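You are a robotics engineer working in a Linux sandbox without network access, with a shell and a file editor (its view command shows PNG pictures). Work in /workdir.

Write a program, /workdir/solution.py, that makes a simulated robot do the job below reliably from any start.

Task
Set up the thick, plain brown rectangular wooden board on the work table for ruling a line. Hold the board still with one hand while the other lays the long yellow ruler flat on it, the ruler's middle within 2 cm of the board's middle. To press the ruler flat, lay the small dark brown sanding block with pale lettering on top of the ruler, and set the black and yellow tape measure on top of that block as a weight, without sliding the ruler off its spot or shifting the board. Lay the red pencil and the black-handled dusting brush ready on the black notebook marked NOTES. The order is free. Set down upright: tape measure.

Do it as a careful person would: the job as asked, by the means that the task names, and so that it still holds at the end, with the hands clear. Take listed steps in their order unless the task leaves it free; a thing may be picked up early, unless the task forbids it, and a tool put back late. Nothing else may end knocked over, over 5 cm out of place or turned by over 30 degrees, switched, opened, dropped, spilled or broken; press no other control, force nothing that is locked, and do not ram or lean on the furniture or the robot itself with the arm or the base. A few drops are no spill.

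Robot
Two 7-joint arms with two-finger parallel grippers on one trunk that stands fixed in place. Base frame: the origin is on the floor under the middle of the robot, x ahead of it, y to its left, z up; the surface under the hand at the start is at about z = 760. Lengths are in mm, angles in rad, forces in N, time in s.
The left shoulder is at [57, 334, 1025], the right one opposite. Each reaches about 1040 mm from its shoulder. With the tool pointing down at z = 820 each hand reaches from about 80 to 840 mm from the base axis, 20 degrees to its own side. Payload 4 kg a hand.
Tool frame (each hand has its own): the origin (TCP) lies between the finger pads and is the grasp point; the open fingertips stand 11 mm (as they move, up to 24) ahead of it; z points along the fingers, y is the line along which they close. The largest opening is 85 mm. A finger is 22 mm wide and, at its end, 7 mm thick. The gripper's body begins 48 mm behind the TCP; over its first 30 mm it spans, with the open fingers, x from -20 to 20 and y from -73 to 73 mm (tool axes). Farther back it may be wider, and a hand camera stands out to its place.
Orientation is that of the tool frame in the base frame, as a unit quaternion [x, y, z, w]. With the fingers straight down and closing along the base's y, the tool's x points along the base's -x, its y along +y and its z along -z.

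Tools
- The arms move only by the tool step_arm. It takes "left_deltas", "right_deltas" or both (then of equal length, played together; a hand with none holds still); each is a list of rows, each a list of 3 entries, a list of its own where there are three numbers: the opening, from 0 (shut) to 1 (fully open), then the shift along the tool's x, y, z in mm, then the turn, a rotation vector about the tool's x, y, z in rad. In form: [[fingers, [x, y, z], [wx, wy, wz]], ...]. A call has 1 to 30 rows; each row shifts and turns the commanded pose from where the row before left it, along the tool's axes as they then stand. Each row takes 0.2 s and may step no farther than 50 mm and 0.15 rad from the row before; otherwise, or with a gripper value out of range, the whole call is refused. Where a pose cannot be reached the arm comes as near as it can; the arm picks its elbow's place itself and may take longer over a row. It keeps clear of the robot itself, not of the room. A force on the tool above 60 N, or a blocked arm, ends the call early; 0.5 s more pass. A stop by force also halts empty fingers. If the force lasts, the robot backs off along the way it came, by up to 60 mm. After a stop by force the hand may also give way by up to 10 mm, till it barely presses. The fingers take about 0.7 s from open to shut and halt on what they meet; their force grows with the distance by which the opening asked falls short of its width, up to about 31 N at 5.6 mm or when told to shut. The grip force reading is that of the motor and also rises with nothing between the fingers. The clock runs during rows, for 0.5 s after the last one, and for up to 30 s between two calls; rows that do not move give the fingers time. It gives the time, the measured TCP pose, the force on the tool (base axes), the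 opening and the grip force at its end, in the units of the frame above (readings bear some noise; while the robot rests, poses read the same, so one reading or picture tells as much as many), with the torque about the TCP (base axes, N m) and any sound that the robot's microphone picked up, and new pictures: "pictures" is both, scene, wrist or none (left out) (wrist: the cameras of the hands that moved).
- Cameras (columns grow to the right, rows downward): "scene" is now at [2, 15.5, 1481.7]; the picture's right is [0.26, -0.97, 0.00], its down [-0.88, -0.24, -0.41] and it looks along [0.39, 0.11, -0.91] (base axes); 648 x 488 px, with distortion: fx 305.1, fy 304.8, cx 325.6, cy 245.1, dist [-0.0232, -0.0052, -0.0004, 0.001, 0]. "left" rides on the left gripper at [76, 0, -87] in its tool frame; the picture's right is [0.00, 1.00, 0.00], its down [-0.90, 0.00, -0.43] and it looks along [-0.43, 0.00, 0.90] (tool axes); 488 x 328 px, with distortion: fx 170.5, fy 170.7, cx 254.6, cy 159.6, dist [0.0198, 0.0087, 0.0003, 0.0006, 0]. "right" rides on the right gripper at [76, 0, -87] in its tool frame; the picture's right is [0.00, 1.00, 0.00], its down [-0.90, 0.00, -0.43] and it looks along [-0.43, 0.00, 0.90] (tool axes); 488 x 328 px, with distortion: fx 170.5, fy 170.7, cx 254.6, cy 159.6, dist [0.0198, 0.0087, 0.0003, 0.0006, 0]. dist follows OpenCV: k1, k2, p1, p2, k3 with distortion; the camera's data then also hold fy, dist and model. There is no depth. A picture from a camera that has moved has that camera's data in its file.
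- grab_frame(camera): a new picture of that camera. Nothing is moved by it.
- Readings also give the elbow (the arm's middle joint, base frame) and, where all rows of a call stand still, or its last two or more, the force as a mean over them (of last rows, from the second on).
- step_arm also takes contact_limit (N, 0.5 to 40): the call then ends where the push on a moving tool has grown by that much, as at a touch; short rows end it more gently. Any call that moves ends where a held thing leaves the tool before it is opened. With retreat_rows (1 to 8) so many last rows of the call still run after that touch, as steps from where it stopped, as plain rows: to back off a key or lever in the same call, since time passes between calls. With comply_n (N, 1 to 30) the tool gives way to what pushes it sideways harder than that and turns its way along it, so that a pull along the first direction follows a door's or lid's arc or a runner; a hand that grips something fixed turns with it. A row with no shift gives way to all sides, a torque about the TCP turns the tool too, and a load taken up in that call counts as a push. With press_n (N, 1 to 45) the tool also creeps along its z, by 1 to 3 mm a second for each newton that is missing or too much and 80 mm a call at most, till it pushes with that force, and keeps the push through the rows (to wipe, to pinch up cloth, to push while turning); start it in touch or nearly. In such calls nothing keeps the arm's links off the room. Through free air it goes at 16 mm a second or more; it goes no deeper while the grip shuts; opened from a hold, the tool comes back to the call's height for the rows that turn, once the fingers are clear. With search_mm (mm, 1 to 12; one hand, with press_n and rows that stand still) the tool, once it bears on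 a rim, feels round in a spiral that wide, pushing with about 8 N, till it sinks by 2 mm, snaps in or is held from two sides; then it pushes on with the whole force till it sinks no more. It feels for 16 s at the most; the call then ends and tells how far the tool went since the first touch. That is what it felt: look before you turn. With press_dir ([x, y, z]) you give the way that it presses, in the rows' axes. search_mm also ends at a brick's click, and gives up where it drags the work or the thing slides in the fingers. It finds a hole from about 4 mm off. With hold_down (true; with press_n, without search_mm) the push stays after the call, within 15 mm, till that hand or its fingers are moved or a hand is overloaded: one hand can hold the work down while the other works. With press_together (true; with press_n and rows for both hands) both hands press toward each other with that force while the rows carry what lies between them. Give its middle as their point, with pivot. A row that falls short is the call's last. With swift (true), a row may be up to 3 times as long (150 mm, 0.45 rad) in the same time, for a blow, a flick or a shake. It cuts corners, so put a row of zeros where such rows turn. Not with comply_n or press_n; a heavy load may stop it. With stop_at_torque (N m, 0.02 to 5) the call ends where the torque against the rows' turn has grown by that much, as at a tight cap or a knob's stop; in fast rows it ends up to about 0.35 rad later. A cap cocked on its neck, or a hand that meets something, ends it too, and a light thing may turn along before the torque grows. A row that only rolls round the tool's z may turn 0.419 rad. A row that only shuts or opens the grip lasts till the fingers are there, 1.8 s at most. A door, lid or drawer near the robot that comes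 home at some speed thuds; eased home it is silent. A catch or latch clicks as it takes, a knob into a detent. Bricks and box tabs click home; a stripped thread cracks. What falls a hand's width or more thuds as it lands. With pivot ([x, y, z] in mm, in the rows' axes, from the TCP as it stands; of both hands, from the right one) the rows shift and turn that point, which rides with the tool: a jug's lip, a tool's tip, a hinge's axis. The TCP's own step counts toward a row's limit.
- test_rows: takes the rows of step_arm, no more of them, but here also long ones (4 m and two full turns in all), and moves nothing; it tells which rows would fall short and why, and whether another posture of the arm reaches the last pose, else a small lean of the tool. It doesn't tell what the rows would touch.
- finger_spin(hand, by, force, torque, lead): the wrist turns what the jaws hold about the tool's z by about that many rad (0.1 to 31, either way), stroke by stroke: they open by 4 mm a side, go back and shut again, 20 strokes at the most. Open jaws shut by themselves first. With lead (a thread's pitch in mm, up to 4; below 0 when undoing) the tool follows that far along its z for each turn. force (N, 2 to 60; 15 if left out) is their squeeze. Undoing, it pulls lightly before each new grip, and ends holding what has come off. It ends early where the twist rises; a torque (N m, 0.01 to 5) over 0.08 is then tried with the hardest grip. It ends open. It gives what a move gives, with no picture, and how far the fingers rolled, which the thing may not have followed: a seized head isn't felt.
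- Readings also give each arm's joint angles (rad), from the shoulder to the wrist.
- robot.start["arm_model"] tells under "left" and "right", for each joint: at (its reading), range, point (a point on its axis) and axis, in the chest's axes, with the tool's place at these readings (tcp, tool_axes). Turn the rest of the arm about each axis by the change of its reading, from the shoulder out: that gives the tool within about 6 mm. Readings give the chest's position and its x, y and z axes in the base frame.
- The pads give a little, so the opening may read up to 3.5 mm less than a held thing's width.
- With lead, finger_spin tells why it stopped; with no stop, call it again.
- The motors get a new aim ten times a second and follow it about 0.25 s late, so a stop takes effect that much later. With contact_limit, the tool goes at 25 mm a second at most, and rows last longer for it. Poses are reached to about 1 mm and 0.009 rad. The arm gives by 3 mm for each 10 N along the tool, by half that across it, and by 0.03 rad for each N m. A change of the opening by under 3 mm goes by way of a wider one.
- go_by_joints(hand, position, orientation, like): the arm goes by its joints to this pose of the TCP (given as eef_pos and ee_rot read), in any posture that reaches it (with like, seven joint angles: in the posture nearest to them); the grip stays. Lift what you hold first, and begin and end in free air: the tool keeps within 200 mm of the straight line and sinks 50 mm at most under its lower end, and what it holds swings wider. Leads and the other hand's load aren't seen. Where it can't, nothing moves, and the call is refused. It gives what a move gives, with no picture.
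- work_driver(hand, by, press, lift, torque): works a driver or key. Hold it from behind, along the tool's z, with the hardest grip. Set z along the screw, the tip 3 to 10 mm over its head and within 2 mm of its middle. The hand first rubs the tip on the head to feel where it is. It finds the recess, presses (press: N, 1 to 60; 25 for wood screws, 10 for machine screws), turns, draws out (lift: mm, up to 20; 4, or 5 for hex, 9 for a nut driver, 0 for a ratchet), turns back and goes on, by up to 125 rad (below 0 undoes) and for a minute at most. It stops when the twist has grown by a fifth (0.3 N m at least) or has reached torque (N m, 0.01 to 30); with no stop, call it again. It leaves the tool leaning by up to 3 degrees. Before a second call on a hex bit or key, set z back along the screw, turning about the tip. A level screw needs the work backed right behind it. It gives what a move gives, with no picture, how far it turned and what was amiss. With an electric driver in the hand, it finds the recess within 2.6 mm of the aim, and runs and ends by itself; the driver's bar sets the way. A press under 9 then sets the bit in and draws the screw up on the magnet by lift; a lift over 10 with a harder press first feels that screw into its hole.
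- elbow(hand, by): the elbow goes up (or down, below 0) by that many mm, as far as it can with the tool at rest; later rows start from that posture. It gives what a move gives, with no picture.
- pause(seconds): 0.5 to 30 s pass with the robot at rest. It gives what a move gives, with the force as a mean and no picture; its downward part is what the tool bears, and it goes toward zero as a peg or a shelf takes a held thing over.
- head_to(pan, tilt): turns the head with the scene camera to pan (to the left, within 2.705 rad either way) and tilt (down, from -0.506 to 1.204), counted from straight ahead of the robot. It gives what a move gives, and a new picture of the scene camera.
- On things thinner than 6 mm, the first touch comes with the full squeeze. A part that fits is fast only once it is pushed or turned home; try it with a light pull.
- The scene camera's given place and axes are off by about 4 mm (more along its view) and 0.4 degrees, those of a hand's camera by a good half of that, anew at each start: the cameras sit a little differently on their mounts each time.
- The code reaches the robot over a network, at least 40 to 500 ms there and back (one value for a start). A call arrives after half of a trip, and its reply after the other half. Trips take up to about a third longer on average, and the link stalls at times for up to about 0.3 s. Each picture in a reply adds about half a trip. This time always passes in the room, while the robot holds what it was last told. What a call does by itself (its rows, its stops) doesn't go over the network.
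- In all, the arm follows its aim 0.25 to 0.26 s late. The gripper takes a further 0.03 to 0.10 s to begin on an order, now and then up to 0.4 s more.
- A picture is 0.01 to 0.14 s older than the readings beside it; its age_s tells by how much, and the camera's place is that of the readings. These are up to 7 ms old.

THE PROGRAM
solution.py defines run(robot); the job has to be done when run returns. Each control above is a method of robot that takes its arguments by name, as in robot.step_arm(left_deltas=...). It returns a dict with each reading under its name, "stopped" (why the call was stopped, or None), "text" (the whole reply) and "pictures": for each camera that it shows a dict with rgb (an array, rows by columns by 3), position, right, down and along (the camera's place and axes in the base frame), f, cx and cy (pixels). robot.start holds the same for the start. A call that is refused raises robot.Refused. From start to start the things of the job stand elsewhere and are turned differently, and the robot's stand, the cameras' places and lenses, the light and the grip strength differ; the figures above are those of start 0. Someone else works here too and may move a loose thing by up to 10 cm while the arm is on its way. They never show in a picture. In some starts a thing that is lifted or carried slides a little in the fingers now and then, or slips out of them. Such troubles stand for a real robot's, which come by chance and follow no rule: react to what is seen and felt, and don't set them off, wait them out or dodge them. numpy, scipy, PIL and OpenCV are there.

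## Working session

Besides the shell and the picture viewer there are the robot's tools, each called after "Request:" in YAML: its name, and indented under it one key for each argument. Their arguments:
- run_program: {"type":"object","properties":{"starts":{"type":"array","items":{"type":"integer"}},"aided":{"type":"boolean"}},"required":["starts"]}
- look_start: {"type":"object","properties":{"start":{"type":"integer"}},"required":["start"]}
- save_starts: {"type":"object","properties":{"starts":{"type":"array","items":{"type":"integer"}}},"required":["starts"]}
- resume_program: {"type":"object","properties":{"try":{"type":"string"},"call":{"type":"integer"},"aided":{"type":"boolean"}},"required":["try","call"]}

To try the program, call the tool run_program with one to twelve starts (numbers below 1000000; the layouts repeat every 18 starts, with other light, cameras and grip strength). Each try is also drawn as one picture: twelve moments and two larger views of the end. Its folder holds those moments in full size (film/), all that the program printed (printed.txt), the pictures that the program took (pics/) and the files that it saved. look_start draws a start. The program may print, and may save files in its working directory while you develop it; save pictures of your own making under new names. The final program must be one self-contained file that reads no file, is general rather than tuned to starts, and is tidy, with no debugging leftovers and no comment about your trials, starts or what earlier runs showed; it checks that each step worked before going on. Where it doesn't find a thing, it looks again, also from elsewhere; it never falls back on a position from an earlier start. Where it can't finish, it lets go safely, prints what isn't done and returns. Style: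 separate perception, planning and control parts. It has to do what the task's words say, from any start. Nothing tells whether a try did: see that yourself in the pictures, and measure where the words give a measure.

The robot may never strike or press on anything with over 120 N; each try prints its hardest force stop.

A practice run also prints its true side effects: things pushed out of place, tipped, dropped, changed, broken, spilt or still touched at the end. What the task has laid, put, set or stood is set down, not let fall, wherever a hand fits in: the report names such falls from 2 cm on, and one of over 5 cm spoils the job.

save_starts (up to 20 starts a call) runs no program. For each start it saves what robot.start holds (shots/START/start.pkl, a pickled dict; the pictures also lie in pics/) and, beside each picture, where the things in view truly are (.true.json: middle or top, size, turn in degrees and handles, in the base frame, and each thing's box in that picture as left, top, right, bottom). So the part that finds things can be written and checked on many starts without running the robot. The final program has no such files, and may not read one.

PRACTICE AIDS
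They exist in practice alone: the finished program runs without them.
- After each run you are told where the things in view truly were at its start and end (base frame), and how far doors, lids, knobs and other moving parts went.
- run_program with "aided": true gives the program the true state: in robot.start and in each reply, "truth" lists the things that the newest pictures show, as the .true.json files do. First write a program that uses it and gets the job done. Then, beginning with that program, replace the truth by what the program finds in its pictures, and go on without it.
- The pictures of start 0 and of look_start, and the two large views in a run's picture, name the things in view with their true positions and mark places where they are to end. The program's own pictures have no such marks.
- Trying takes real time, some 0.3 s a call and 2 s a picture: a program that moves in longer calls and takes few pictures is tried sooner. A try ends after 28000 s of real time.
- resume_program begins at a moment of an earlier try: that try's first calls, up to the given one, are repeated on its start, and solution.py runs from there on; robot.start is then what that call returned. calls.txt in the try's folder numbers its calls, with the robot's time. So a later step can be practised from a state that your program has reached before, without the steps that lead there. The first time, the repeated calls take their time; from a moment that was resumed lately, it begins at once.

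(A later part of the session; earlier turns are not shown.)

```bash
cd /workdir; cat src/p3_planning.py
```

```text
# ======================================================================================
# Planning: grasps, places, the hold on the board, and paths
# ======================================================================================

COLUMN = Thing("arm's column", 110, 110, 400)
PAD_HALF_WIDTH = 11.0
RIGHTING_TILT = -0.95           # of a grasp from which the hand can swing through a right angle
FAST, CAREFUL, SLOW = (46.0, 0.14), (26.0, 0.08), (15.0, 0.04)      # the most a row shifts and turns


@dataclass(frozen=True)
class Style:
    """How a thing may be gripped and carried."""
    width: float                # between the pads, when held
    opening: float              # on the way down
    tips: float                 # height of the fingertips above its underside
    pinch: float                # height at which the pads meet it
    offsets: tuple              # places along its length
    most_tilt: float
    round: bool = False         # may be gripped at any angle about its length
    clearance: float = 17.0     # under it while it is carried
    sag: float = 0.0            # more of that over other things, as it can slide down and still be held
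    pace: tuple = CAREFUL


STYLES = {
    RULER: Style(34, 44, -2.0, 2, (0, -20, 20, -40, 40, -60, 60), 0.65, clearance=14, pace=SLOW),
    BLOCK: Style(60, 79, 0.8, 7, (0, -15, 15, -30, 30), 0.9, clearance=21),
    TAPE: Style(32, 58, 14, 34, (0,), 0.9, clearance=13, sag=25),
    TOPPLED: Style(72, FULL_OPENING, 3.0, 20, (0,), 0.6),
    PENCIL: Style(8, 26, 0.4, 4, (0, -20, 20, -40, 40, -60, 60), 0.8),
    BRUSH: Style(20, 40, 2.0, 12, (0, -15, 15, -30, 30, -45, 45), 0.95, round=True),
}


@dataclass(frozen=True)
class Grasp:
    """How a hand holds a thing: its turn against the thing's length, its lean, its offset."""
    hand: str
    thing: Thing
    turn: float
    tilt: float
    roll: float
    along: float
    slid: float = 0.0           # how far the thing may hang lower than it was gripped

    def aim(self, spot):
        """The hand's aim while the held thing is at this spot."""
        style = STYLES[self.thing]
        aim = np.array([0, 0, 0, spot.yaw + self.turn, self.tilt, self.roll])
        x, _, z = tool_axes(aim).T
        aim[2] = spot.base + style.tips + self.tip_depth(style.width)
        ahead = (aim[2] - spot.base - style.pinch) / -z[2]
        ahead = min(ahead, tip_length(style.width) - 2)
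        aside = (spot.base + style.pinch - aim[2] - ahead * z[2]) / x[2] if abs(x[2]) > 0.05 else 0
        pinch = ahead * z + np.clip(aside, -8, 8) * x
        aim[:2] = spot.to_base([self.along, 0]) - pinch[:2]
        return shifted(aim, self.slid * UP)

    def righting(self, spot):
        """The aims that swing the toppled tape measure upright about its hub; at the last it is on its foot."""
        start, hub = self.aim(spot), np.array([*spot.xy, spot.base + TOPPLED.height / 2])
        aims = np.tile(start, (10, 1))
        aims[:, 4] += np.minimum(np.arange(10) / 8, 1) * np.pi / 2
        aims[:, :3] = hub - tool_axes(aims) @ ((hub - start[:3]) @ tool_axes(start))
        aims[:, 2] += TAPE_HUB[2] - TOPPLED.height / 2
        aims[:-1, 2] += 14
        return aims

    def resembles(self, other):
        return ((self.hand, self.thing, self.turn, self.along) == (other.hand, other.thing, other.turn, other.along)
                and abs(self.tilt - other.tilt) < 0.2)

    def tip_depth(self, opening):
        """How far the fingers' lowest corner is below the TCP at an opening."""
        x, y, z = np.abs(tool_axes([0, 0, 0, 0, self.tilt, self.roll])[2])
        return tip_length(opening) * z + PAD_HALF_WIDTH * x + (opening / 2 + 7) * y

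    def spot(self, aim):
        """Where the held thing is while the hand is at this aim."""
        at_origin = Spot(self.thing, np.zeros(2), aim[3] - self.turn, 0.0)
        shift = aim[:3] - self.aim(at_origin)[:3]
        return replace(at_origin, xy=shift[:2], base=shift[2])


@dataclass(frozen=True, eq=False)
class Transfer:
    """A way to take a thing elsewhere."""
    cost: float
    grasp: Grasp
    target: Spot
    hold: np.ndarray = None     # the aim at which the other hand presses on the board meanwhile
    rights: bool = False        # stands the toppled tape measure up instead, where it is


def fingertip_aims(points, height):
    """The aims at which the closed fingertips rest on points at a height, and the cost of their lean."""
    leans = [(0, 0)] + [pair for a in (-0.6, -0.45, -0.3, 0.3, 0.45, 0.6) for pair in ((a, 0), (0, a))]
    aims = np.array([[*xy, height, heading, *lean] for xy, heading, lean
                     in product(points, np.arange(12) * np.pi / 6, leans)])
    axes = tool_axes(aims)
    aims[:, :3] -= tip_length(0) * axes[:, :, 2]
    aims[:, 2] += PAD_HALF_WIDTH * np.abs(axes[:, 2, 0]) + 7 * np.abs(axes[:, 2, 1])
    return aims, np.abs(aims[:, 4]) + 1.5 * np.abs(aims[:, 5])


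@dataclass(frozen=True, eq=False)
class Planner:
    """Chooses grasps and places by cost: little lean, far from limits, clear of other things."""
    arms: dict
    spots: dict
    terrain: Terrain
    failed: list = field(default_factory=list)      # transfers that were blocked

    def obstacles(self, *leave_out):
        columns = [Spot(COLUMN, arm.shoulder[:2], 0.0) for arm in self.arms.values()]
        return columns + [spot for thing, spot in self.spots.items() if thing not in leave_out]

    def intrusion(self, hand, aims):
        """A cost for an arm coming near the other one at its rest."""
        other, wrist = self.arms[OTHER[hand]], hand_spheres(0)[-3:]
        gaps = sphere_gaps(self.arms[hand].spheres(aims, wrist), other.spheres(other.rest_aim(), wrist))
        return np.maximum(0, 40 - gaps) / 10

    def aim_costs(self, hand, aims, opening, obstacles):
        """The cost of each aim: the arm's strain, and its nearness to things and to the other arm."""
        aims = np.asarray(aims, float)
        costs = self.arms[hand].strain(aims)
        able = np.isfinite(costs)
        if able.any():
            spheres = hand_spheres(opening)
            centres = place_spheres(aims[able], spheres)[..., :3]
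            gaps = np.min([spot.distance(centres) for spot in obstacles], 0) - spheres[:, 3]
            heights = centres[..., 2] - spheres[:, 3] - TABLE_Z
            sunk = np.maximum(0, self.terrain.solid[self.terrain.index(centres[..., :2])] - heights)
            costs[able] += (np.maximum(0, 10 - gaps.min(1)) ** 2 / 25 + sunk[:, 12:].mean(1) / 30
                            + np.maximum(0, 28 - heights[:, 12:].min(1)) ** 2 / 100 + self.intrusion(hand, aims[able]))
        return costs

    def grasp_options(self, spot, hands):
        """The feasible grasps of a thing with their costs, cheapest first."""
        style, options = STYLES[spot.thing], []
        tilts = [t for t in np.arange(-12, 7) * 0.08 if abs(t) <= style.most_tilt]
        rolls = (0, -0.15, 0.15, -0.3, 0.3) if style.round else (0,)
        for hand in hands:
            grasps = [Grasp(hand, spot.thing, *values) for values in product((0, np.pi), tilts, rolls, style.offsets)]
            costs = self.aim_costs(hand, [g.aim(spot) for g in grasps], style.opening, self.obstacles(spot.thing))
            options += [(cost + 1.5 * abs(g.tilt) + 5 * abs(g.roll) + abs(g.along) / 30
                         + 0.4 * sum(g.resembles(other.grasp) for other in self.failed), g)
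                        for cost, g in zip(costs, grasps) if np.isfinite(cost)]
        return sorted(options, key=lambda option: option[0])

    def place_options(self, grasp, spot, targets):
        """The feasible ones of the (cost, spot) targets for a thing held at a spot, cheapest first."""
        if not targets:
            return []
        arm = self.arms[grasp.hand]
        below = [thing for thing, other in self.spots.items() if other.top <= targets[0][1].base + 1]
        aims = np.array([grasp.aim(target) for _, target in targets])
        costs = self.aim_costs(grasp.hand, aims, STYLES[grasp.thing].opening, self.obstacles(grasp.thing, *below))
        costs += np.abs(arm.unwound(aims)[:, 3] - arm.unwound(grasp.aim(spot))[3]) * grasp.thing.length / 700
        options = [(cost + extra, target) for cost, (extra, target) in zip(costs, targets) if np.isfinite(cost)]
        return sorted(options, key=lambda option: option[0])

    def transfers(self, thing, targets, hands=HANDS, count=8):
        """The best ways to take a thing to one of the targets, cheapest first."""
        spot, best = self.spots[thing], []
        for pick_cost, grasp in self.grasp_options(spot, hands):
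            if len(best) >= count and pick_cost > best[count - 1].cost:
                break
            best += [Transfer(pick_cost + place_cost, grasp, target)
                     for place_cost, target in self.place_options(grasp, spot, targets)[:2]]
            best.sort(key=lambda transfer: transfer.cost)
        return best[:count]

    def crowding(self, spot, room, more=()):
        """A cost for a thing lying nearer than room to others that stand higher than its base."""
        outline = np.vstack([spot.outline(step=10), spot.xy])
        gaps = [other.level_distance(outline).min() for other in [*self.obstacles(spot.thing), *more]
                if other.top > spot.base + 1]
        gap = min(gaps, default=np.inf)
        return 3 * max(0, 1 - gap / room) ** 2 + (50 if gap < 6 else 0)

    def targets(self, thing):
        """The spots at which the job would have a thing, with their costs."""
        below, targets = self.spots[GOES_ON[thing]], []
        for turn in np.arange(24) * np.pi / 12:
            spot, askew = Spot(thing, below.xy, below.yaw + turn, below.top), abs(wrap(turn, np.pi))
            if below.thing is not NOTEBOOK:
                targets.append((1.5 * askew + self.crowding(spot, 60), spot))
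                continue
            for across in (-45, -27, 0, 27, 45):        # leaves room for a second thing
                beside = replace(spot, xy=spot.to_base([0, across]))
                overhang = max(0, below.level_distance(beside.outline()).max() + 8)
                cost = overhang / 6 + askew / 2 + abs(abs(across) - 27) / 25 + self.crowding(beside, 35)
                targets.append((cost, beside))
        return targets

    def parking(self, thing, near, keep_clear=()):
        """Spots on the bare table where a thing is out of the way and that are easy to get to, with their costs."""
        targets, terrain = [], self.terrain
        free = (cv2.dilate(terrain.heights(), terrain.disc(30)) == 0) & (terrain.depth(terrain.cells) > 35)
        for *offset, yaw in product(*[np.arange(-480, 481, 40)] * 2, np.arange(8) * np.pi / 4):
            spot = Spot(thing, near + offset, yaw)
            if free[terrain.index(spot.outline(step=20))].all():
                barred = 1 - free[terrain.index(np.linspace(near, spot.xy, 12))].mean()
                cost = np.hypot(*offset) / 200 + 5 * barred + 3 * self.crowding(spot, 90, keep_clear)
                if thing is TOPPLED:
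                    cost += min(arm.swing_strain(spot) for arm in self.arms.values())
                targets.append((cost, spot))
        return sorted(targets, key=lambda target: target[0])[:150]

    def holds(self, hand, target):
        """The aims at which a hand can press on the board beside a ruler's target, with their costs."""
        board, arm = self.spots[BOARD], self.arms[hand]
        rulers = [self.spots[RULER], target]
        points = board.to_base(list(product((-80, -55, -28, 0, 28, 55, 80), (-43, -22, 0, 22, 43))))
        points = points[(np.minimum(*(ruler.level_distance(points) for ruler in rulers)) > 20)
                        & (self.terrain.depth(points) > 20)]
        if not len(points):
            return [], []
        aims, costs = fingertip_aims(points, board.top)
        lifted = [replace(ruler, base=ruler.base + 35) for ruler in rulers]
        costs += self.aim_costs(hand, aims, 0, self.obstacles(BOARD, RULER) + lifted)
        wrists, coming = arm.shoulder + arm.to_wrist(aims), rulers[0].xy - board.xy
        costs += (np.maximum(0, 220 - wrists[:, 0]) / 100
                  + (aims[:, :2] - board.xy) @ coming / (np.linalg.norm(coming) + 50) / 150)
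        for other in self.failed:
            if other.hold is not None and other.grasp.hand != hand:
                costs += 0.4 * (np.linalg.norm(arm.to_wrist(aims) - arm.to_wrist(other.hold), axis=1) < 60)
        return aims[costs < 5], costs[costs < 5]

    def with_hold(self, transfer):
        """The transfer, with the best aims at which the free hand can press on the board meanwhile."""
        grasp, arm, holder = transfer.grasp, self.arms[transfer.grasp.hand], self.arms[OTHER[transfer.grasp.hand]]
        aims, costs = self.holds(holder.hand, transfer.target)
        if not len(aims):
            return []
        pick, place = (arm.unwound(grasp.aim(end)) for end in (self.spots[RULER], transfer.target))
        low = [shifted(aim, height * UP) for aim, height in product((pick, place), (0, 60))]
        high = [aim for goal in (arm.overlook(pick, self.spots[RULER]), arm.rest_aim())
                for aim in arm.route(arm.overlook(place, self.spots[BOARD]), goal)[:9:2]]
        laying = np.vstack([*arm.spheres(low, hand_spheres(STYLES[RULER].opening)[8:]),
                            *arm.spheres(high, hand_spheres(FULL_OPENING)[8:])])
        gaps = sphere_gaps(holder.spheres(aims, hand_spheres(0)[8:]), laying)
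        costs += np.where(gaps > 20, np.maximum(0, 60 - gaps) ** 2 / 400, np.inf)
        return [replace(transfer, cost=transfer.cost + costs[i], hold=aims[i])
                for i in np.argsort(costs)[:2] if np.isfinite(costs[i])]

    def layings(self):
        """The ways to lay the ruler while the other hand holds the board, cheapest first."""
        transfers = [held for hand in HANDS for transfer in self.transfers(RULER, self.targets(RULER), [hand])
                     for held in self.with_hold(transfer)]
        return sorted(transfers, key=lambda transfer: transfer.cost)

    def rehearse(self, transfer):
        """The cost of a transfer with that of the height of its way, and the spots that its thing passes."""
        grasp = transfer.grasp
        start = self.arms[grasp.hand].unwound(grasp.aim(self.spots[grasp.thing]))
        passed = [grasp.spot(aim) for aim in LowPath(self, grasp, start, transfer.target, transfer.hold).waypoints()]
        return transfer.cost + max(spot.base - TABLE_Z for spot in passed) / 20, passed[::6] + [transfer.target]

    def clearings(self, layings):
        """The ways to put the tall tape measure aside, if the ruler is much easier to lay without it."""
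        without = replace(self, spots={thing: spot for thing, spot in self.spots.items() if thing is not TAPE})
        for easiest in without.layings()[:1]:
            cost, passed = without.rehearse(easiest)
            if not layings or self.rehearse(layings[0])[0] > cost + 1:
                block = self.spots[BLOCK]
                passed += [replace(block, xy=xy) for xy in np.linspace(block.xy, easiest.target.xy, 10)]
                return self.transfers(TAPE, self.parking(TAPE, self.spots[TAPE].xy, passed))
        return []

    def rightings(self, spot):
        """The ways to stand the toppled tape measure up at a spot on the table, cheapest first."""
        ways = []
        for hand, arm in self.arms.items():
            grasp = Grasp(hand, TOPPLED, 0, RIGHTING_TILT, 0, 0)
            aims = [grasp.aim(spot), *grasp.righting(spot)]
            cost = arm.swing_strain(spot) + self.aim_costs(hand, aims, FULL_OPENING, self.obstacles(TOPPLED)).max()
            cost += 2 * sum(other.grasp == grasp and other.target.shift_from(spot) < 30 for other in self.failed)
            if cost < 3 and spot.base == TABLE_Z:
                ways.append(Transfer(cost, grasp, spot, rights=True))
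        return sorted(ways, key=lambda transfer: transfer.cost)

    def plans(self, thing, to_its_place):
        """The transfers that get a thing on toward its place, best first, and then those that put it aside."""
        if thing is TOPPLED:
            yield from self.rightings(self.spots[thing])
        elif to_its_place and thing is RULER:
            layings = self.layings()
            yield from self.clearings(layings) + layings
        elif to_its_place:
            yield from self.transfers(thing, self.targets(thing))
        aside = self.parking(thing, self.spots[foundation(thing)].xy)
        if thing is TOPPLED:
            aside = [(cost + way.cost, spot) for cost, spot in aside for way in self.rightings(spot)[:1]
                     if spot.shift_from(self.spots[thing]) > 30]
        yield from self.transfers(thing, aside)

    def drag(self, thing):
        """The hand, aim and shift with which closed fingertips best draw a thing away from its neighbours."""
        spot = replace(self.spots[thing], base=TABLE_Z)

        def crowding_after(shift):
            outline = spot.outline(step=10) + shift
            gaps = np.min([other.level_distance(outline) for other in self.obstacles(thing)], 0)
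            gaps = np.where(self.terrain.solid[self.terrain.index(outline)] > 0, 0, gaps)
            return (np.maximum(0, 60 - np.minimum(gaps, 40 + self.terrain.depth(outline))) ** 2).mean()

        shift = np.append(min(45 * direction(np.arange(24) * np.pi / 12), key=crowding_after), 0)
        aims, leans = fingertip_aims(spot.to_base([(along, 0) for along in STYLES[thing].offsets]), spot.top)
        costs = {hand: leans + sum(self.aim_costs(hand, aims + [*part * shift, 0, 0, 0], 0, self.obstacles(thing))
                                   for part in (0, 1)) for hand in HANDS}
        hand = min(HANDS, key=lambda hand: costs[hand].min())
        return hand, aims[costs[hand].argmin()], shift

    def ways(self, transfer):
        """The main aims through which a transfer takes each hand that has a part in it."""
        hand, spot = transfer.grasp.hand, self.spots[transfer.grasp.thing]
        arm, other = self.arms[hand], self.arms[OTHER[hand]]
        pick, place = (arm.unwound(transfer.grasp.aim(end)) for end in (spot, transfer.target))
        onward = arm.unwound(transfer.grasp.righting(spot)) if transfer.rights else arm.route(pick, place)
        ways = {hand: [arm.overlook(pick, spot), pick, *onward]}
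        if transfer.hold is not None:
            hold = other.unwound(transfer.hold)
            ways[other.hand] = [other.plumb_overlook(hold[3], self.spots[BOARD]), shifted(hold, 40 * UP), hold]
        return ways

    def viewpoints(self, spot, present):
        """The (hand, aim) from which a hand's camera sees a spot, easiest first from the present aims."""
        options = []
        for (hand, arm), turn, tilt in product(self.arms.items(), np.arange(4) * np.pi / 2, (0, -0.3, -0.6)):
            aim = arm.unwound([*spot.xy, spot.base + 24, spot.yaw + turn, tilt, 0])
            overlook = arm.overlook(aim, spot)
            astray = np.linalg.norm(np.cross(overlook[:3] - aim[:3], tool_axes(aim)[:, 2]))
            way = np.linalg.norm((overlook - present[hand])[:4] * [1, 1, 1, 150])
            twist = max(0, abs(arm.twist(overlook)) - 2)
            cost = astray / 60 + abs(tilt) + way / 800 + 5 * twist + self.intrusion(hand, overlook)
            options.append((cost, hand, overlook))
        return [option[1:] for option in sorted(options, key=lambda option: option[0])[:6]]


class LowPath:
    """Finds a way for a held thing that stays just above the table, so that a slip does no harm."""
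    GRID, TURN_STEP, ROOM = 20.0, 0.2, 260.0    # of the search, and how far it looks to the sides
    MARGIN, WIDE_MARGIN = 10.0, 34.0            # that must be kept, and that is kept if possible

    def __init__(self, planner, grasp, start, target, hold=None):
        self.arm, self.terrain, self.style = planner.arms[grasp.hand], planner.terrain, STYLES[grasp.thing]
        self.start, self.goal = np.array(start), self.arm.unwound(grasp.aim(target))
        self.holder = None if hold is None else planner.arms[OTHER[grasp.hand]].spheres(hold, hand_spheres(0))
        self.lever = max(grasp.thing.length / 2, 80)
        self.lowest = self.goal[2] - target.base + TABLE_Z + self.style.clearance
        outline = np.vstack([target.xy, target.outline(step=20)])
        underside = np.column_stack([outline, np.full(len(outline), target.base)]) - self.goal[:3]
        self.probes = np.vstack([np.column_stack([underside @ tool_axes(self.goal), np.zeros(len(outline))]),
                                 hand_spheres(self.style.width)])       # the first is the thing's middle
        heights = self.terrain.heights()
        for aim in (self.start, self.goal):
            self.clear_around(heights, aim)
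        for spot in planner.obstacles(grasp.thing):
            covered = spot.level_distance(self.terrain.cells) < self.terrain.CELL / 2
            heights[covered] = np.maximum(heights[covered], spot.top - TABLE_Z)
        heights[heights > 0] += self.style.sag
        self.last = shifted(self.goal, (self.style.clearance + self.style.sag * (target.base > TABLE_Z)) * UP)
        self.reaches = np.ceil(self.probes[:, 3] / self.terrain.CELL).astype(int)
        self.maps = {margin: np.array([cv2.dilate(heights, self.terrain.disc(reach * self.terrain.CELL + margin))
                                       for reach in range(self.reaches.max() + 1)])
                     for margin in (self.MARGIN, self.WIDE_MARGIN)}

    def clear_around(self, heights, aim):
        """Caps the terrain's bounds where the hand and its thing are known to fit."""
        for *xy, z, radius in place_spheres(aim, self.probes):
            under = np.linalg.norm(self.terrain.cells - xy, axis=-1) < radius + self.MARGIN + 18
            heights[under] = np.minimum(heights[under], max(0, z - radius - TABLE_Z))

    def aims_at(self, states, margin):
        """The lowest aims at states (x, y, heading) at which all is clear by a margin."""
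        aims = np.tile(self.goal, (len(states), 1))
        aims[:, [0, 1, 3]], aims[:, 2] = states, 0
        centres = place_spheres(aims, self.probes)
        ground = self.maps[margin][(self.reaches, *self.terrain.index(centres[..., :2]))]
        aims[:, 2] = TABLE_Z + self.style.clearance + (ground + self.probes[:, 3] - centres[..., 2]).max(1)
        return aims

    def costs(self, states):
        """For each state the cost of a millimetre of way, and the hand's height."""
        aims, wide = (self.aims_at(states, margin) for margin in (self.MARGIN, self.WIDE_MARGIN))
        spheres = self.arm.spheres(aims, self.probes)
        inside = self.terrain.depth(spheres[:, 0, :2])
        costs = (1 + np.maximum(0, aims[:, 2] - self.lowest) / 14 + (wide[:, 2] - aims[:, 2]) / 50
                 + np.clip(75 - inside, 0, None) ** 2 / 500 + np.minimum(2 * self.arm.strain(aims), 500))
        if self.holder is not None:
            costs += np.maximum(0, 30 - sphere_gaps(spheres, self.holder)) ** 2 / 30
        return costs, aims[:, 2]

    def cheapest_states(self):
        """The cheapest way through a grid of states, from the start to the goal."""
        start, goal = self.start[[0, 1, 3]], self.goal[[0, 1, 3]]
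        axes = [start[i] + self.GRID * np.arange((min(0, goal[i] - start[i]) - self.ROOM) // self.GRID,
                                                 (max(0, goal[i] - start[i]) + self.ROOM) // self.GRID) for i in (0, 1)]
        axes.append(np.linspace(start[2], goal[2], int(abs(goal[2] - start[2]) / self.TURN_STEP) + 2))
        states = np.stack(np.meshgrid(*axes, indexing="ij"), -1)
        numbers, states = np.arange(states.size // 3).reshape(states.shape[:3]), states.reshape(-1, 3)
        costs, heights = np.concatenate([self.costs(states[i:i + 1500]) for i in range(0, len(states), 1500)], 1)
        pairs = []
        for step in product((-1, 0, 1), (-1, 0, 1), (0, 1)):
            here, there = ([slice(max(0, sign * s), n + min(0, sign * s)) for s, n in zip(step, numbers.shape)]
                           for sign in (-1, 1))
            pairs.append([numbers[tuple(here)].ravel(), numbers[tuple(there)].ravel()])
        a, b = np.concatenate(pairs, 1)
        scale = np.array([1, 1, self.lever])
        weights = (np.linalg.norm((states[a] - states[b]) * scale, axis=1) * (costs[a] + costs[b]) / 2
                   + np.abs(heights[a] - heights[b]) + 1e-3)
        first, last = (np.linalg.norm((states - end) * scale, axis=1).argmin() for end in (start, goal))
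        _, before = dijkstra(csr_matrix((weights, (a, b))), indices=first, return_predecessors=True)
        way = [last]
        while before[way[-1]] >= 0:
            way.append(before[way[-1]])
        return np.vstack([start, states[way[-2:0:-1]], goal])

    def waypoints(self):
        """Aims straight up from the start, smoothly across, and down to just above the goal."""
        states = self.cheapest_states()
        marks = np.append(0, np.cumsum(np.linalg.norm(np.diff(states, axis=0) * [1, 1, self.lever], axis=1) + 1e-6))
        at = np.linspace(0, marks[-1], int(marks[-1] / 5) + 2)
        states = np.column_stack([np.interp(at, marks, column) for column in states.T])
        states = gaussian_filter1d(np.pad(states, ((12, 12), (0, 0)), "reflect", reflect_type="odd"), 3, axis=0)[12:-12]
        aims = self.aims_at(states, self.MARGIN)
        aims[:, 2] = (aims[:, 2] - 0.7 * np.maximum(0, np.abs(at[:, None] - at) - 8)).max(1)
        return [*aims, self.last]
```

```bash
cd /workdir; cat src/p5_job.py
```

```text
# ======================================================================================
# The job: look, take, carry, set down, check, and try again after a setback
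# ======================================================================================

HEAD_POSES = ((0.15, 0.95), (-0.4, 1.0), (0.7, 1.0), (0.1, 1.2))    # pan and tilt
GOOD_FIT, POOR_FIT = 0.76, 0.62     # of a sighting: what is believed at first, and at last
HOLDING_FORCE, DRAGGING_FORCE = 10.0, 5.0
MOST_TRIES = 25                     # for each thing


class Setback(Exception):
    """A step did not work out; the job goes on from what is found afterwards."""


class Blocked(Setback):
    """A hand did not get where it should, which speaks against trying the same plan again."""


def require(condition, complaint, setback=Setback):
    if not condition:
        raise setback(complaint)


class Job:
    def __init__(self, robot):
        self.robot, self.rig, self.scene = robot, Rig(robot), Scene()
        self.planner = None
        self.grasp = None           # of the thing that is in a hand
        self.holder = None          # the hand that presses on the board
        self.doubted = []           # things whose spots need a close look
        self.postures = {}          # each arm's joint angles at rest
        self.tries = Counter()      # for each thing
        self.misgrips = Counter()   # for each thing, in a row
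        self.misses = Counter()     # for each thing, the close looks that did not show it well

    # Looking

    def view(self, camera):
        view = self.rig.view(camera)
        self.scene.terrain.clear_up(view, self.scene.spots.values())
        return view

    def convincing(self, sighting):
        """Whether to believe a sighting; the bar sinks each time that the thing was not found."""
        bar = max(GOOD_FIT - 0.035 * self.misses[sighting.spot.thing], POOR_FIT)
        return sighting.seen > 0.45 and sighting.fit > bar

    def update(self, view, *things):
        """Updates the spots of the things that a view shows well, and gives those things."""
        found = []
        for thing in things:
            sighting = self.scene.in_any_form(view, thing)
            if self.convincing(sighting):
                self.scene.settle(sighting.spot)
                found.append(sighting.spot.thing)
            else:
                self.misses[sighting.spot.thing] += 1
        return found

    def survey(self):
        """Finds all things with the head's camera, from another side if some are not in view."""
        self.rest(*HANDS)
        best, views = {}, []
        for pose in HEAD_POSES:
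            self.rig.turn_head(*pose)
            views.append(self.rig.view("scene"))
            for thing in THINGS:
                if thing not in best or best[thing].score < POOR_FIT:
                    sightings = [self.scene.anywhere(views[-1], thing), best.get(thing)]
                    best[thing] = max(filter(None, sightings), key=lambda sighting: sighting.score)
                    self.scene.spots[thing] = best[thing].spot
            if min(sighting.score for sighting in best.values()) >= POOR_FIT:
                break
        self.scene.terrain = Terrain(views[0], self.scene.spots.values())
        self.planner = Planner(self.rig.arms, self.scene.spots, self.scene.terrain)

    def inspect(self, thing):
        """Looks from close by at a thing and what lies on it. Tells whether it is there."""
        spot = self.scene.spots[thing]
        for hand, aim in self.planner.viewpoints(spot, self.rig.aims):
            self.rest(OTHER[hand])
            if self.rig.can_follow(hand, self.rig.arms[hand].route(self.rig.aims[hand], aim)):
                self.travel(hand, aim)
                return thing in self.update(self.view(hand), thing, *self.scene.riders(thing))
        return False

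    def find(self, thing):
        """Finds a thing whose spot is in doubt: where it was, or else wherever the head sees it."""
        for pose in (None, *HEAD_POSES):
            if pose:
                self.scene.refuted.append(self.scene.spots[thing])
                self.rest(*HANDS)
                self.rig.turn_head(*pose)
                self.scene.spots[thing] = self.scene.anywhere(self.view("scene"), thing).spot
            if self.inspect(thing) or thing not in self.scene.spots:    # it may be there in its other form
                self.doubted.remove(thing)
                return
        raise Setback(f"the {thing.name} is not to be found")

    def confirm(self, camera, spot, tolerance):
        """Requires a close look to show a thing near a spot, and gives where it is."""
        if spot.thing not in self.update(self.view(camera), spot.thing):
            self.doubted.append(spot.thing)
            raise Setback(f"the {spot.thing.name} is not where it was")
        now = self.scene.spots[spot.thing]
        require(now.shift_from(spot) < tolerance, f"the {spot.thing.name} has moved")
        return now

    def confirm_destination(self, thing):
        """Requires that the pile under the loaded hand has stayed, as far as the cameras see past the load."""
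        hand, before = self.grasp.hand, self.scene.spots[thing]
        close, held = self.view(hand), [self.grasp.spot(self.rig.measured(hand))]
        for camera in (hand, "scene"):
            sighting = self.scene.nearby(close if camera == hand else self.view(camera), thing, held)
            if sighting.seen > 0.25 and sighting.fit > GOOD_FIT:
                moved = sighting.spot.shift_from(before) > 30
                if moved or camera == hand:
                    self.scene.settle(sighting.spot)
                if moved:
                    self.doubted.append(thing)
                    raise Setback(f"the {thing.name} has moved")
                break
        if self.grasp.thing is TAPE and self.scene.unmoved(close, BLOCK, held).fit < POOR_FIT:
            self.grasp = replace(self.grasp, slid=45)       # as it would have to hang to push the block off
            self.doubted += [BOARD, BLOCK]
            raise Blocked(f"the {BLOCK.name} has moved")

    def review(self):
        """Checks the finished work with the head's camera, and doubts what looks otherwise."""
        self.rest(*HANDS)
        self.rig.turn_head(*HEAD_POSES[0])
        view = self.view("scene")
        for thing, spot in self.scene.spots.items():
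            sighting = self.scene.nearby(view, thing)
            if sighting.fit < POOR_FIT or sighting.spot.shift_from(spot) > 25:
                self.doubted.append(thing)

    # Moving an empty hand

    def travel(self, hand, aim):
        rig = self.rig
        rig.openings[hand] = FULL_OPENING
        arrived = rig.follow(hand, rig.arms[hand].route(rig.aims[hand], aim))
        require(arrived, f"the {hand} hand did not get through", Blocked)

    def rest(self, *hands):
        """Takes hands to their rest, and untwists an arm that has come into an odd posture."""
        rig = self.rig
        for hand in hands:
            aim = rig.arms[hand].rest_aim()
            if not rig.is_at(hand, aim):
                rig.openings[hand] = FULL_OPENING
                rig.follow(hand, rig.arms[hand].route(rig.aims[hand], aim))
                usual = self.postures.setdefault(hand, rig.joints(hand))
                if rig.aims[hand][2] > aim[2] - 60 and np.abs(rig.joints(hand) - usual).max() > 2.3:
                    rig.change_posture(hand, aim, usual)

    def withdraw(self, hand):
        """Lifts a hand straight off whatever it is at."""
        rig = self.rig
        way = [shifted(rig.aims[hand], height * UP) for height in (10, 55)]
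        if rig.aims[hand][2] < TABLE_Z + TRAVEL_HEIGHT:
            rig.follow(hand, [way[0], rig.arms[hand].within_reach(way[1])], CAREFUL)

    def touch(self, hand, aim, thing, leeway):
        """Sets the closed fingertips on a thing. Gives how far above the aim they met it, at most a leeway."""
        rig, arm, planned = self.rig, self.rig.arms[hand], self.scene.spots[thing]
        self.travel(hand, arm.plumb_overlook(aim[3], planned))
        aim = arm.unwound(carried_aim(aim, planned, self.confirm(hand, planned, 30)))
        rig.openings[hand] = 0
        way = [arm.within_reach(shifted(aim, height * UP)) for height in (80, 30 + leeway)]
        require(rig.follow(hand, way), f"the {thing.name} is out of reach", Blocked)
        height = rig.feel_down(hand, aim, leeway + 1, 8)
        if height is None or abs(height) > leeway:
            self.doubted.append(thing)
            raise Blocked(f"the fingers did not meet the {thing.name}")
        return height

    # Holding the board

    def hold_board(self, hand, aim):
        self.holder = hand
        self.touch(hand, aim, BOARD, 5)
        self.rig.press_down(hand, HOLDING_FORCE)
        self.require_hold()

    def require_hold(self):
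        require(self.rig.bearing(self.holder) > HOLDING_FORCE / 2, "the board is not held", Blocked)

    def release_board(self):
        """Lets go of the board, after the other hand has made room."""
        if self.holder:
            self.rest(OTHER[self.holder])
            self.withdraw(self.holder)
            self.holder = None

    # Taking a thing elsewhere

    def choose(self, thing):
        """The best transfer for a thing that the arms can follow: to its place, or else aside."""
        wanted = thing in GOES_ON and (GOES_ON[thing] not in GOES_ON or self.scene.in_place(GOES_ON[thing]))
        for transfer in self.planner.plans(thing, wanted):
            ways = self.planner.ways(transfer)
            for resting in (map(OTHER.get, ways), HANDS):       # from its rest an arm may get farther
                self.rest(*resting)
                if all(self.rig.can_follow(hand, self.rig.arms[hand].route(self.rig.aims[hand], way[0]) + way)
                       for hand, way in ways.items()):
                    return transfer
        self.doubted.append(thing)
        raise Setback(f"there is no way to move the {thing.name}")

    def approach(self, grasp):
        """Brings the opened fingers just over a thing, looking twice on the way. Gives the grasp's aim."""
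        rig, hand, thing = self.rig, grasp.hand, grasp.thing
        arm, style, spot = rig.arms[hand], STYLES[thing], self.scene.spots[thing]
        self.travel(hand, arm.overlook(grasp.aim(spot), spot))
        spot = self.confirm(hand, spot, 30)
        rig.openings[hand] = style.opening
        low = arm.within_reach(shifted(arm.unwound(grasp.aim(spot)), (thing.height - style.tips + 28) * UP))
        require(rig.follow(hand, [low]), f"the {thing.name} is out of reach", Blocked)
        closer = self.scene.nearby(self.view(hand), thing).spot
        if closer.shift_from(spot) > 12:
            self.doubted.append(thing)
            raise Setback(f"the {thing.name} has moved")
        self.scene.settle(closer)
        return arm.unwound(grasp.aim(self.scene.spots[thing]))

    def take(self, grasp):
        """Grips a thing, after feeling with the fingertips for the ground beside it."""
        rig, hand, thing, style = self.rig, grasp.hand, grasp.thing, STYLES[grasp.thing]
        aim = self.approach(grasp)
        self.doubted.append(thing)
        self.misgrips[thing] += 1
        if thing is TAPE:
            require(rig.follow(hand, [aim], (5.0, 0.03), contact_limit=4), f"the fingers met the {thing.name}", Blocked)
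        else:
            above = style.tips + grasp.tip_depth(style.width) - grasp.tip_depth(style.opening)
            touch = rig.feel_down(hand, shifted(aim, -above * UP), 5, 5)
            require(touch is None or touch < max(5, thing.height - 4), f"the fingers met the {thing.name}", Blocked)
            rig.play(hand, [shifted(rig.aims[hand], (above + (4 if touch is None else 0)) * UP)])
        width = rig.set_fingers(hand, 0)
        if not style.width - 5 < width < style.width + 4:
            rig.set_fingers(hand, style.opening)
            raise Blocked(f"the fingers did not close on the {thing.name}")
        self.grasp, self.misgrips[thing] = grasp, 0

    def require_grip(self):
        """Notes where the held thing is, and opens the hand if it has slipped out."""
        grasp, style = self.grasp, STYLES[self.grasp.thing]
        spot = grasp.spot(self.rig.measured(grasp.hand))
        self.scene.spots[grasp.thing] = replace(spot, base=float(self.scene.level(grasp.thing, spot.xy)))
        if self.rig.width(grasp.hand) < style.width - 5:
            self.grasp = None
            self.rig.set_fingers(grasp.hand, style.opening)
            raise Setback(f"the {grasp.thing.name} slipped out of the fingers")

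    def carry(self, target):
        rig, hand = self.rig, self.grasp.hand
        way = LowPath(self.planner, self.grasp, rig.aims[hand], target, rig.aims.get(self.holder)).waypoints()
        arrived = rig.follow(hand, way, STYLES[self.grasp.thing].pace)
        self.require_grip()
        require(arrived, f"the {hand} hand did not get through", Blocked)

    def set_down(self, target):
        """Lowers the held thing until it bears on what is under it, and lets go."""
        rig, grasp, style = self.rig, self.grasp, STYLES[self.grasp.thing]
        aim = shifted(rig.arms[grasp.hand].unwound(grasp.aim(target)), max(0, -style.tips) * UP)
        touch = rig.feel_down(grasp.hand, aim, 12, 8 + grasp.slid)
        self.require_grip()
        if touch is None:
            self.doubted += [foundation(grasp.thing), GOES_ON.get(grasp.thing, grasp.thing)]
            raise Setback(f"nothing bears the {grasp.thing.name}")
        self.let_go()
        self.scene.spots[grasp.thing] = target

    def stand_up(self):
        """Swings the toppled tape measure in the hand onto its foot, and lets go."""
        rig, hand = self.rig, self.grasp.hand
        *swing, standing = rig.arms[hand].unwound(self.grasp.righting(self.scene.spots[TOPPLED]))
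        require(rig.follow(hand, swing, CAREFUL), f"the {hand} hand did not get through", Blocked)
        rig.feel_down(hand, standing, 12, 10)
        self.let_go()

    def let_go(self):
        hand, style = self.grasp.hand, STYLES[self.grasp.thing]
        self.grasp = None
        self.rig.set_fingers(hand, min(style.opening, style.width + 16))
        self.withdraw(hand)

    def perform(self, transfer):
        """Carries out a transfer, and looks at how the thing and its pile lie afterwards."""
        grasp, arm = transfer.grasp, self.rig.arms[transfer.grasp.hand]
        base = self.scene.spots[foundation(grasp.thing)] if transfer.target.base > TABLE_Z else None
        target = partial(self.scene.following, transfer.target, base)
        if transfer.hold is not None:
            self.hold_board(OTHER[grasp.hand], transfer.hold)
            self.travel(grasp.hand, arm.overlook(grasp.aim(target()), base))
            self.confirm(grasp.hand, self.scene.spots[BOARD], 20)
        self.take(grasp)
        if transfer.rights:
            self.stand_up()
            return
        self.carry(target())
        if self.holder:
            self.require_hold()
        elif base:
            self.confirm_destination(base.thing)
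        self.set_down(target())
        self.travel(grasp.hand, arm.overlook(grasp.aim(target()), base or target()))
        pile = [base.thing, *self.scene.riders(base.thing)] if base else [grasp.thing]
        if grasp.thing in self.update(self.view(grasp.hand), *pile):
            self.doubted.remove(grasp.thing)

    def bring(self, thing):
        """Gets a thing to its place, or one step nearer to that."""
        transfer = self.choose(thing)
        try:
            self.perform(transfer)
        except Blocked:
            self.planner.failed.append(transfer)
            raise
        self.clear_hands()

    # Recovering

    def cramped(self, thing):
        """Whether a flat thing on the table may lean on another, or leaves the fingers no room."""
        spot = self.scene.spots[thing]
        on_table = TABLE_Z in (spot.base, self.scene.level(thing, spot.xy))
        too_near = thing in (BLOCK, TOPPLED) and self.planner.crowding(replace(spot, base=TABLE_Z), 25) > 0
        return thing is not TAPE and on_table and (too_near or self.misgrips[thing] > 1)

    def drag(self, thing):
        """Draws a thing into the open with the closed fingertips."""
        hand, aim, shift = self.planner.drag(thing)
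        self.misgrips[thing] = 0
        self.rest(OTHER[hand])
        raised = self.touch(hand, aim, thing, BOARD.height)
        self.doubted.append(thing)
        self.rig.press_down(hand, DRAGGING_FORCE, shift - raised * UP)
        self.withdraw(hand)

    def put_aside(self):
        """Sets the held thing down on the bare table, or failing that right where it is."""
        grasp, rig = self.grasp, self.rig
        try:
            here = grasp.spot(rig.measured(grasp.hand))
            options = self.planner.place_options(grasp, here, self.planner.parking(grasp.thing, here.xy))
            require(options, f"there is no room for the {grasp.thing.name}")
            self.carry(options[0][1])
            self.set_down(options[0][1])
        except (Setback, self.robot.Refused):
            if self.grasp:
                depth = rig.measured(grasp.hand)[2] - TABLE_Z
                rig.follow(grasp.hand, [shifted(rig.aims[grasp.hand], -depth * UP)], (3.0, 0.03), contact_limit=3)
                self.let_go()

    def clear_hands(self):
        """Leaves both hands empty and off the work."""
        if self.grasp:
            self.put_aside()
        for hand in HANDS:
            if hand != self.holder:
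                self.withdraw(hand)
        self.release_board()

    # The whole

    def next_step(self):
        """The next thing that needs attention and what to do with it, or None."""
        for thing in self.doubted:
            if self.tries[thing] < MOST_TRIES:
                return thing, self.find
        for thing in (TOPPLED, *GOES_ON):
            below = GOES_ON.get(thing)
            ready = thing in self.scene.spots and (below not in GOES_ON or self.scene.in_place(below))
            if ready and not self.scene.in_place(thing):
                top = [thing, *self.scene.riders(thing)][-1]
                if self.tries[top] < MOST_TRIES and not {top, below} & set(self.doubted):
                    return top, self.drag if self.cramped(top) else self.bring
        return None

    def work(self):
        """Takes step after step until nothing is left that can be done."""
        while step := self.next_step():
            thing, action = step
            try:
                self.tries[thing] += action != self.find
                action(thing)
            except (Setback, self.robot.Refused) as setback:
                print(f"Setback: {setback}.")
                self.tries[thing] += 3 * (action == self.find)
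                self.clear_hands()
            self.doubted = [thing for thing in dict.fromkeys(self.doubted) if thing in self.scene.spots]

    def run(self):
        self.survey()
        for _ in range(3):
            self.work()
            self.review()
            if not self.doubted:
                break
        self.work()
        self.rest(*HANDS)
        undone = [thing for thing in GOES_ON if thing in self.doubted or not self.scene.in_place(thing)]
        for thing in undone:
            print(f"Not done: the {thing.name} is not seen to lie on the {GOES_ON[thing].name}.")
        if not undone:
            print("Done.")


def run(robot):
    Job(robot).run()
```

```bash
cd /workdir; cat src/p4_control.py; cat src/x_slip.py; cat src/d_tail.py
```

```text
# ======================================================================================
# Control: moving the hands, feeling for contact, taking pictures
# ======================================================================================

MOST_ROWS = 30


class Rig:
    """The robot's controls, with the latest readings and what each hand was last told."""

    def __init__(self, robot):
        self.robot, self.reading = robot, robot.start
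        self.arms = {hand: Arm(hand, robot.start) for hand in HANDS}
        self.aims = {hand: self.measured(hand) for hand in HANDS}
        self.openings = {hand: FULL_OPENING for hand in HANDS}

    def call(self, control, **arguments):
        reply = getattr(self.robot, control)(**arguments)
        self.reading = {**self.reading, **reply}
        return reply

    def joints(self, hand):
        return np.array(self.reading[f"{hand}_joint angles"])

    def measured(self, hand):
        axes = Rotation.from_quat(self.reading[f"{hand}_ee_rot"]).as_matrix()
        heading, roll, tilt = Rotation.from_matrix(axes * [-1, 1, -1]).as_euler("ZXY")
        return self.arms[hand].unwound([*self.reading[f"{hand}_eef_pos"], heading, -tilt, roll], self.joints(hand)[6])

    def is_at(self, hand, aim, tolerance=15.0):
        measured = self.measured(hand)
        turn = Rotation.from_matrix(tool_axes(measured).T @ tool_axes(aim)).magnitude()
        return max(np.linalg.norm(measured[:3] - aim[:3]), 200 * turn) < tolerance

    def width(self, hand):
        return self.reading[f"{hand}_width"]

    def rows(self, hand, aims):
        """The rows that take the commanded pose through these aims."""
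        aims = np.array([self.aims[hand], *aims])
        axes = tool_axes(aims)
        grip = float(np.clip(self.openings[hand] / FULL_OPENING, 0, 1))
        return [[grip, (axes[i].T @ (aims[i + 1, :3] - aims[i, :3])).tolist(),
                 Rotation.from_matrix(axes[i].T @ axes[i + 1]).as_rotvec().tolist()]
                for i in range(len(aims) - 1)]

    def steps(self, hand, waypoints, pace):
        """Aims along the waypoints, one for each row, that start and end gently."""
        points = np.array([self.aims[hand], *waypoints])
        legs = np.diff(points, axis=0)
        lengths = np.maximum(np.linalg.norm(legs[:, :3], axis=1) / pace[0], np.abs(legs[:, 3:]).sum(1) / pace[1])
        marks = np.append(0, np.cumsum(lengths + 1e-9))
        speeds = np.ones(int(np.ceil(marks[-1])) + (marks[-1] > 1))
        speeds[[0, -1]] = 0.5 if len(speeds) > 1 else 1
        at = np.cumsum(speeds) / speeds.sum() * marks[-1]
        return list(np.column_stack([np.interp(at, marks, column) for column in points.T]))

    def can_follow(self, hand, waypoints):
        """Whether the arm gets through these waypoints from where it is."""
        aims = self.steps(hand, waypoints, FAST)
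        aims = aims[::-1][::len(aims) // MOST_ROWS + 1][::-1]
        try:
            reply = self.robot.test_rows(**{f"{hand}_deltas": self.rows(hand, aims)})
        except self.robot.Refused:
            return False
        return f"{hand} hand would fall short" not in reply

    def step(self, hand, aims, **options):
        """One call with a row for each aim. Tells whether the hand got to the last one."""
        reply = self.call("step_arm", **{f"{hand}_deltas": self.rows(hand, aims)}, **options)
        self.aims[hand] = np.array(aims[-1])
        cut_short = reply["stopped"] or any(key.startswith(f"{hand} hand out of reach") for key in reply)
        for either in HANDS:
            if (cut_short and either == hand) or not self.is_at(either, self.aims[either], 6.0):
                self.aims[either] = self.measured(either)
        return not reply["stopped"] and self.is_at(hand, aims[-1])

    def play(self, hand, aims, **options):
        return all(self.step(hand, part, **options) for part in np.array_split(aims, -(-len(aims) // MOST_ROWS)))

    def follow(self, hand, waypoints, pace=FAST, **options):
        return self.play(hand, self.steps(hand, waypoints, pace), **options)

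    def change_posture(self, hand, aim, joints):
        """Goes to an aim high in free air by the joints, if it can, in the posture nearest to the given one."""
        with suppress(self.robot.Refused):
            self.call("go_by_joints", hand=hand, position=aim[:3].tolist(), like=list(joints),
                      orientation=Rotation.from_matrix(tool_axes(aim)).as_quat().tolist())
        self.aims[hand] = self.measured(hand)

    def trimmed(self, hand, aim):
        """The aim to command so that the hand, as it now deviates, gets to this one."""
        most = np.array([6, 6, 6, 0.03, 0.03, 0.03])
        return aim + np.clip(self.aims[hand] - self.measured(hand), -most, most)

    def feel_down(self, hand, aim, margin, depth):
        """Goes to a margin above an aim, and creeps down to a depth below it, until the hand touches.

        Gives how far above the aim it stopped, or None if it met nothing."""
        near = shifted(aim, margin * UP)
        if self.follow(hand, [near], (5.0, 0.03), contact_limit=5):
            near = self.trimmed(hand, near)
            if self.play(hand, [shifted(near, -down * UP) for down in np.arange(margin + depth)], contact_limit=3):
                return None
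        return self.measured(hand)[2] - aim[2]

    def set_fingers(self, hand, opening):
        self.openings[hand] = opening
        self.step(hand, [self.aims[hand]])
        return self.width(hand)

    def press_down(self, hand, force, shift=(0, 0, 0)):
        """Presses straight down while it makes a shift, and keeps pressing until the hand is moved."""
        aim = self.aims[hand]
        aims = [aim] * 8 + (list(np.linspace(aim, shifted(aim, shift), 15)) if np.any(shift) else [])
        self.step(hand, aims, press_n=force, press_dir=(tool_axes(aim).T @ -UP).tolist(), hold_down=True)
        self.aims[hand] = self.measured(hand)

    def bearing(self, hand):
        """The force with which a hand presses down."""
        return self.reading[f"{hand}_contact_force"][2]

    def turn_head(self, pan, tilt):
        self.call("head_to", pan=pan, tilt=tilt)

    def view(self, camera):
        picture = self.call("grab_frame", camera=camera)["pictures"][camera]
        return View(picture, body_spheres(self.reading, self.arms))

# ---- practice only: imitates a low-hanging or lost tape measure at the board's edge ----
GOES_ON.pop(PENCIL); GOES_ON.pop(BRUSH)
_carry=Job.carry
def _test_carry(self,target):
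    g,rig=self.grasp,self.rig
    if g.thing is not TAPE or target.base==TABLE_Z or _ST.get('tested'): return _carry(self,target)
    _ST['tested']=True; hand=g.hand; board=self.scene.spots[BOARD]
    rng=np.random.default_rng(int(abs(self.robot.start['left_eef_pos'][0]*100+self.robot.start['right_eef_pos'][1]*10)))
    way=LowPath(self.planner,g,rig.aims[hand],target).waypoints()
    if rng.random()<HANG_SHARE:
        h=rng.uniform(42,48); z=rig.aims[hand][2]
        rig.set_fingers(hand,50); rig.follow(hand,[shifted(rig.aims[hand],h*UP)],CAREFUL); w=rig.set_fingers(hand,0)
        print(f'TEST hang {h:.0f} width {w}')
        way=[np.array([*a[:2],max(a[2],z+h+3),*a[3:]]) for a in way]
        rig.follow(hand,way,CAREFUL); self.require_grip(); return
    aims=rig.steps(hand,way,CAREFUL); at=rng.uniform(-25,35)
    k=int(np.argmin([abs(board.level_distance(g.spot(a).xy)-at) for a in aims[:-1]]))
    cut=max(0,k-20)
    if cut: rig.play(hand,aims[:cut])
    part=aims[cut:k+2]; rows=rig.rows(hand,part)
    for r in rows[k+1-cut:]: r[0]=37/85
    print(f'TEST drop at {board.level_distance(g.spot(aims[k]).xy):.0f} from the edge, height {g.spot(aims[k]).base-TABLE_Z:.0f}')
    rig.call('step_arm',**{f'{hand}_deltas':rows}); rig.aims[hand]=rig.measured(hand)
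    rig.openings[hand]=37; rig.set_fingers(hand,0); self.require_grip()
    rig.follow(hand,aims[k+2:] or aims[-1:],CAREFUL); self.require_grip()
Job.carry=_test_carry


# ---- development logging (not part of the final program) ----
import pickle, time, traceback
np.set_printoptions(suppress=True, linewidth=200, precision=2)
_NAMES={'mahogany blank':BOARD,'notebook':NOTEBOOK,'ruler':RULER,'sanding block':BLOCK,'tape measure':TAPE,'pencil':PENCIL,'dusting brush':BRUSH}
_LOG=[]; _TXT=[]; _ST={'truth':{},'job':None}
def _say(*a):
    _TXT.append(f"[{_ST['job'].rig.reading['clock']:6.1f} #{_ST.get('n',0)}] "+' '.join(str(x) for x in a))
def _wrapm(cls,name,after=None,before=None):
    old=getattr(cls,name)
    def new(self,*a,**k):
        if before: before(self,*a,**k)
        r=old(self,*a,**k)
        if after: after(self,r,*a,**k)
        return r
    setattr(cls,name,new)
def _truth(thing):
    for t in _ST['job'].rig.reading.get('truth',[]):
        if _NAMES.get(t['name']) in (thing,OTHER_FORM.get(thing,0)):
            return Spot(thing,np.array(t['centre'][:2]),np.radians(t['yaw'])+(np.pi/2 if thing in (BLOCK,NOTEBOOK) else 0),t['foot_top_z'][0]),t['tilt']
def _desc(s):
    t=_truth(s.spot.thing); d=f"{s.spot.thing.name[:6]} {s.spot.xy.round()} {np.degrees(s.spot.yaw):.0f} z{s.spot.base:.0f} sc {s.score:.2f} seen {s.seen:.2f} fit {s.fit:.2f}"
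    if t: d+=f" ERR {t[0].to_local(s.spot.xy).round(1)} {np.degrees(wrap(s.spot.yaw-t[0].yaw,np.pi)):.0f} dz {s.spot.base-t[0].base:.0f} tilt {t[1]}"
    return d
def _after_call(self,r,control,**k):
    _ST['n']=_ST.get('n',0)+1
    if r.get('sound'): _say('SOUND',r['sound'])
    if r.get('stopped') and 'contact_limit' not in k: _say('STOP',control,str(r['stopped'])[:150])
    if control=='step_arm' and 'short' in r['text']: _say('SHORT',r['text'][max(0,r['text'].index('short')-80):][:220].replace('\n',' '))
    if control=='grab_frame':
        j=_ST['job']; _say('pic',len(_LOG),k['camera'])
        _LOG.append(dict(r={**self.reading},camera=k['camera'],spots={t.name:(s.xy,s.yaw,s.base) for t,s in j.scene.spots.items()},held=j.grasp and {**j.grasp.__dict__,'thing':j.grasp.thing.name}))
        for t in self.reading.get('truth',[]):
            if j.grasp and _NAMES.get(t['name']) is j.grasp.thing:
                e=j.grasp.spot(self.measured(j.grasp.hand)); _say('  inhand',e.to_local(t['centre'][:2]).round(1),round(t['centre'][2]-e.base-e.thing.height/2,1),'tilt',t['tilt'])
_wrapm(Rig,'call',_after_call)
_wrapm(Scene,'nearby',lambda s,r,*a:_say('  near',_desc(r)))
_wrapm(Scene,'in_any_form',lambda s,r,v,t:r.spot.thing is t or _say('  FORM',_desc(r)))
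_wrapm(Scene,'anywhere',lambda s,r,*a:_say('  any ',_desc(r)))
_wrapm(Rig,'feel_down',lambda s,r,h,aim,*a:_say('touch',h,r if r is None else round(r,1),(s.measured(h)-aim).round(3)[[0,1,3,4,5]]))
_wrapm(Rig,'set_fingers',lambda s,r,h,o:_say('fingers',h,o,'->',r,s.reading[h+'_grasp_force']))
_wrapm(Rig,'bearing',lambda s,r,h:_say('bearing',r))
_wrapm(Rig,'can_follow',lambda s,r,h,w:r or _say('CANNOT',h,np.round(w[-1],2)))
_wrapm(Rig,'change_posture',before=lambda s,h,a,j:_say('POSTURE',h,s.joints(h)))
def _dev(s,r,h,a,**k):
    if r and not s.is_at(h,a[-1],8): _say('DEV',h,(s.measured(h)-a[-1]).round(3),s.joints(h))
    if abs(s.joints(h)[2])>2.2: _say('ODD',h,s.joints(h))
_wrapm(Rig,'step',_dev)
_wrapm(Rig,'play',lambda s,r,h,a,**k:r or 'contact_limit' in k or _say('MISSED',h,(s.measured(h)-a[-1]).round(2),s.joints(h)))
_wrapm(Job,'choose',lambda s,r,t:_say('PLAN',r.grasp.thing.name,f"{r.cost:.1f}",r.grasp.hand,np.round([r.grasp.turn,r.grasp.tilt,r.grasp.roll,r.grasp.along],2),'to',r.target.xy.round(),round(np.degrees(r.target.yaw)),r.target.base,'hold',None if r.hold is None else r.hold.round(2)))
_wrapm(LowPath,'waypoints',lambda s,r:_ST['job'].grasp and _say('path',len(r)*5,'top',round(max(w[2] for w in r)-s.lowest+s.style.clearance)))
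for _n in ('find','review','put_aside'): _wrapm(Job,_n,before=lambda s,*a,_n=_n:_say(_n.upper(),*[t.name for t in a]))
_print=print
def print(*a): _say('PRINT',*a); _print(*a)
def run(robot):
    job=Job(robot); _ST['job']=job; _ST['n']=0
    try: job.run()
    except Exception: _TXT.append(traceback.format_exc()); raise
    finally:
        open('log.txt','w').write('\n'.join(_TXT)+'\n'); pickle.dump((robot.start,_LOG),open('dev.pkl','wb'))
```

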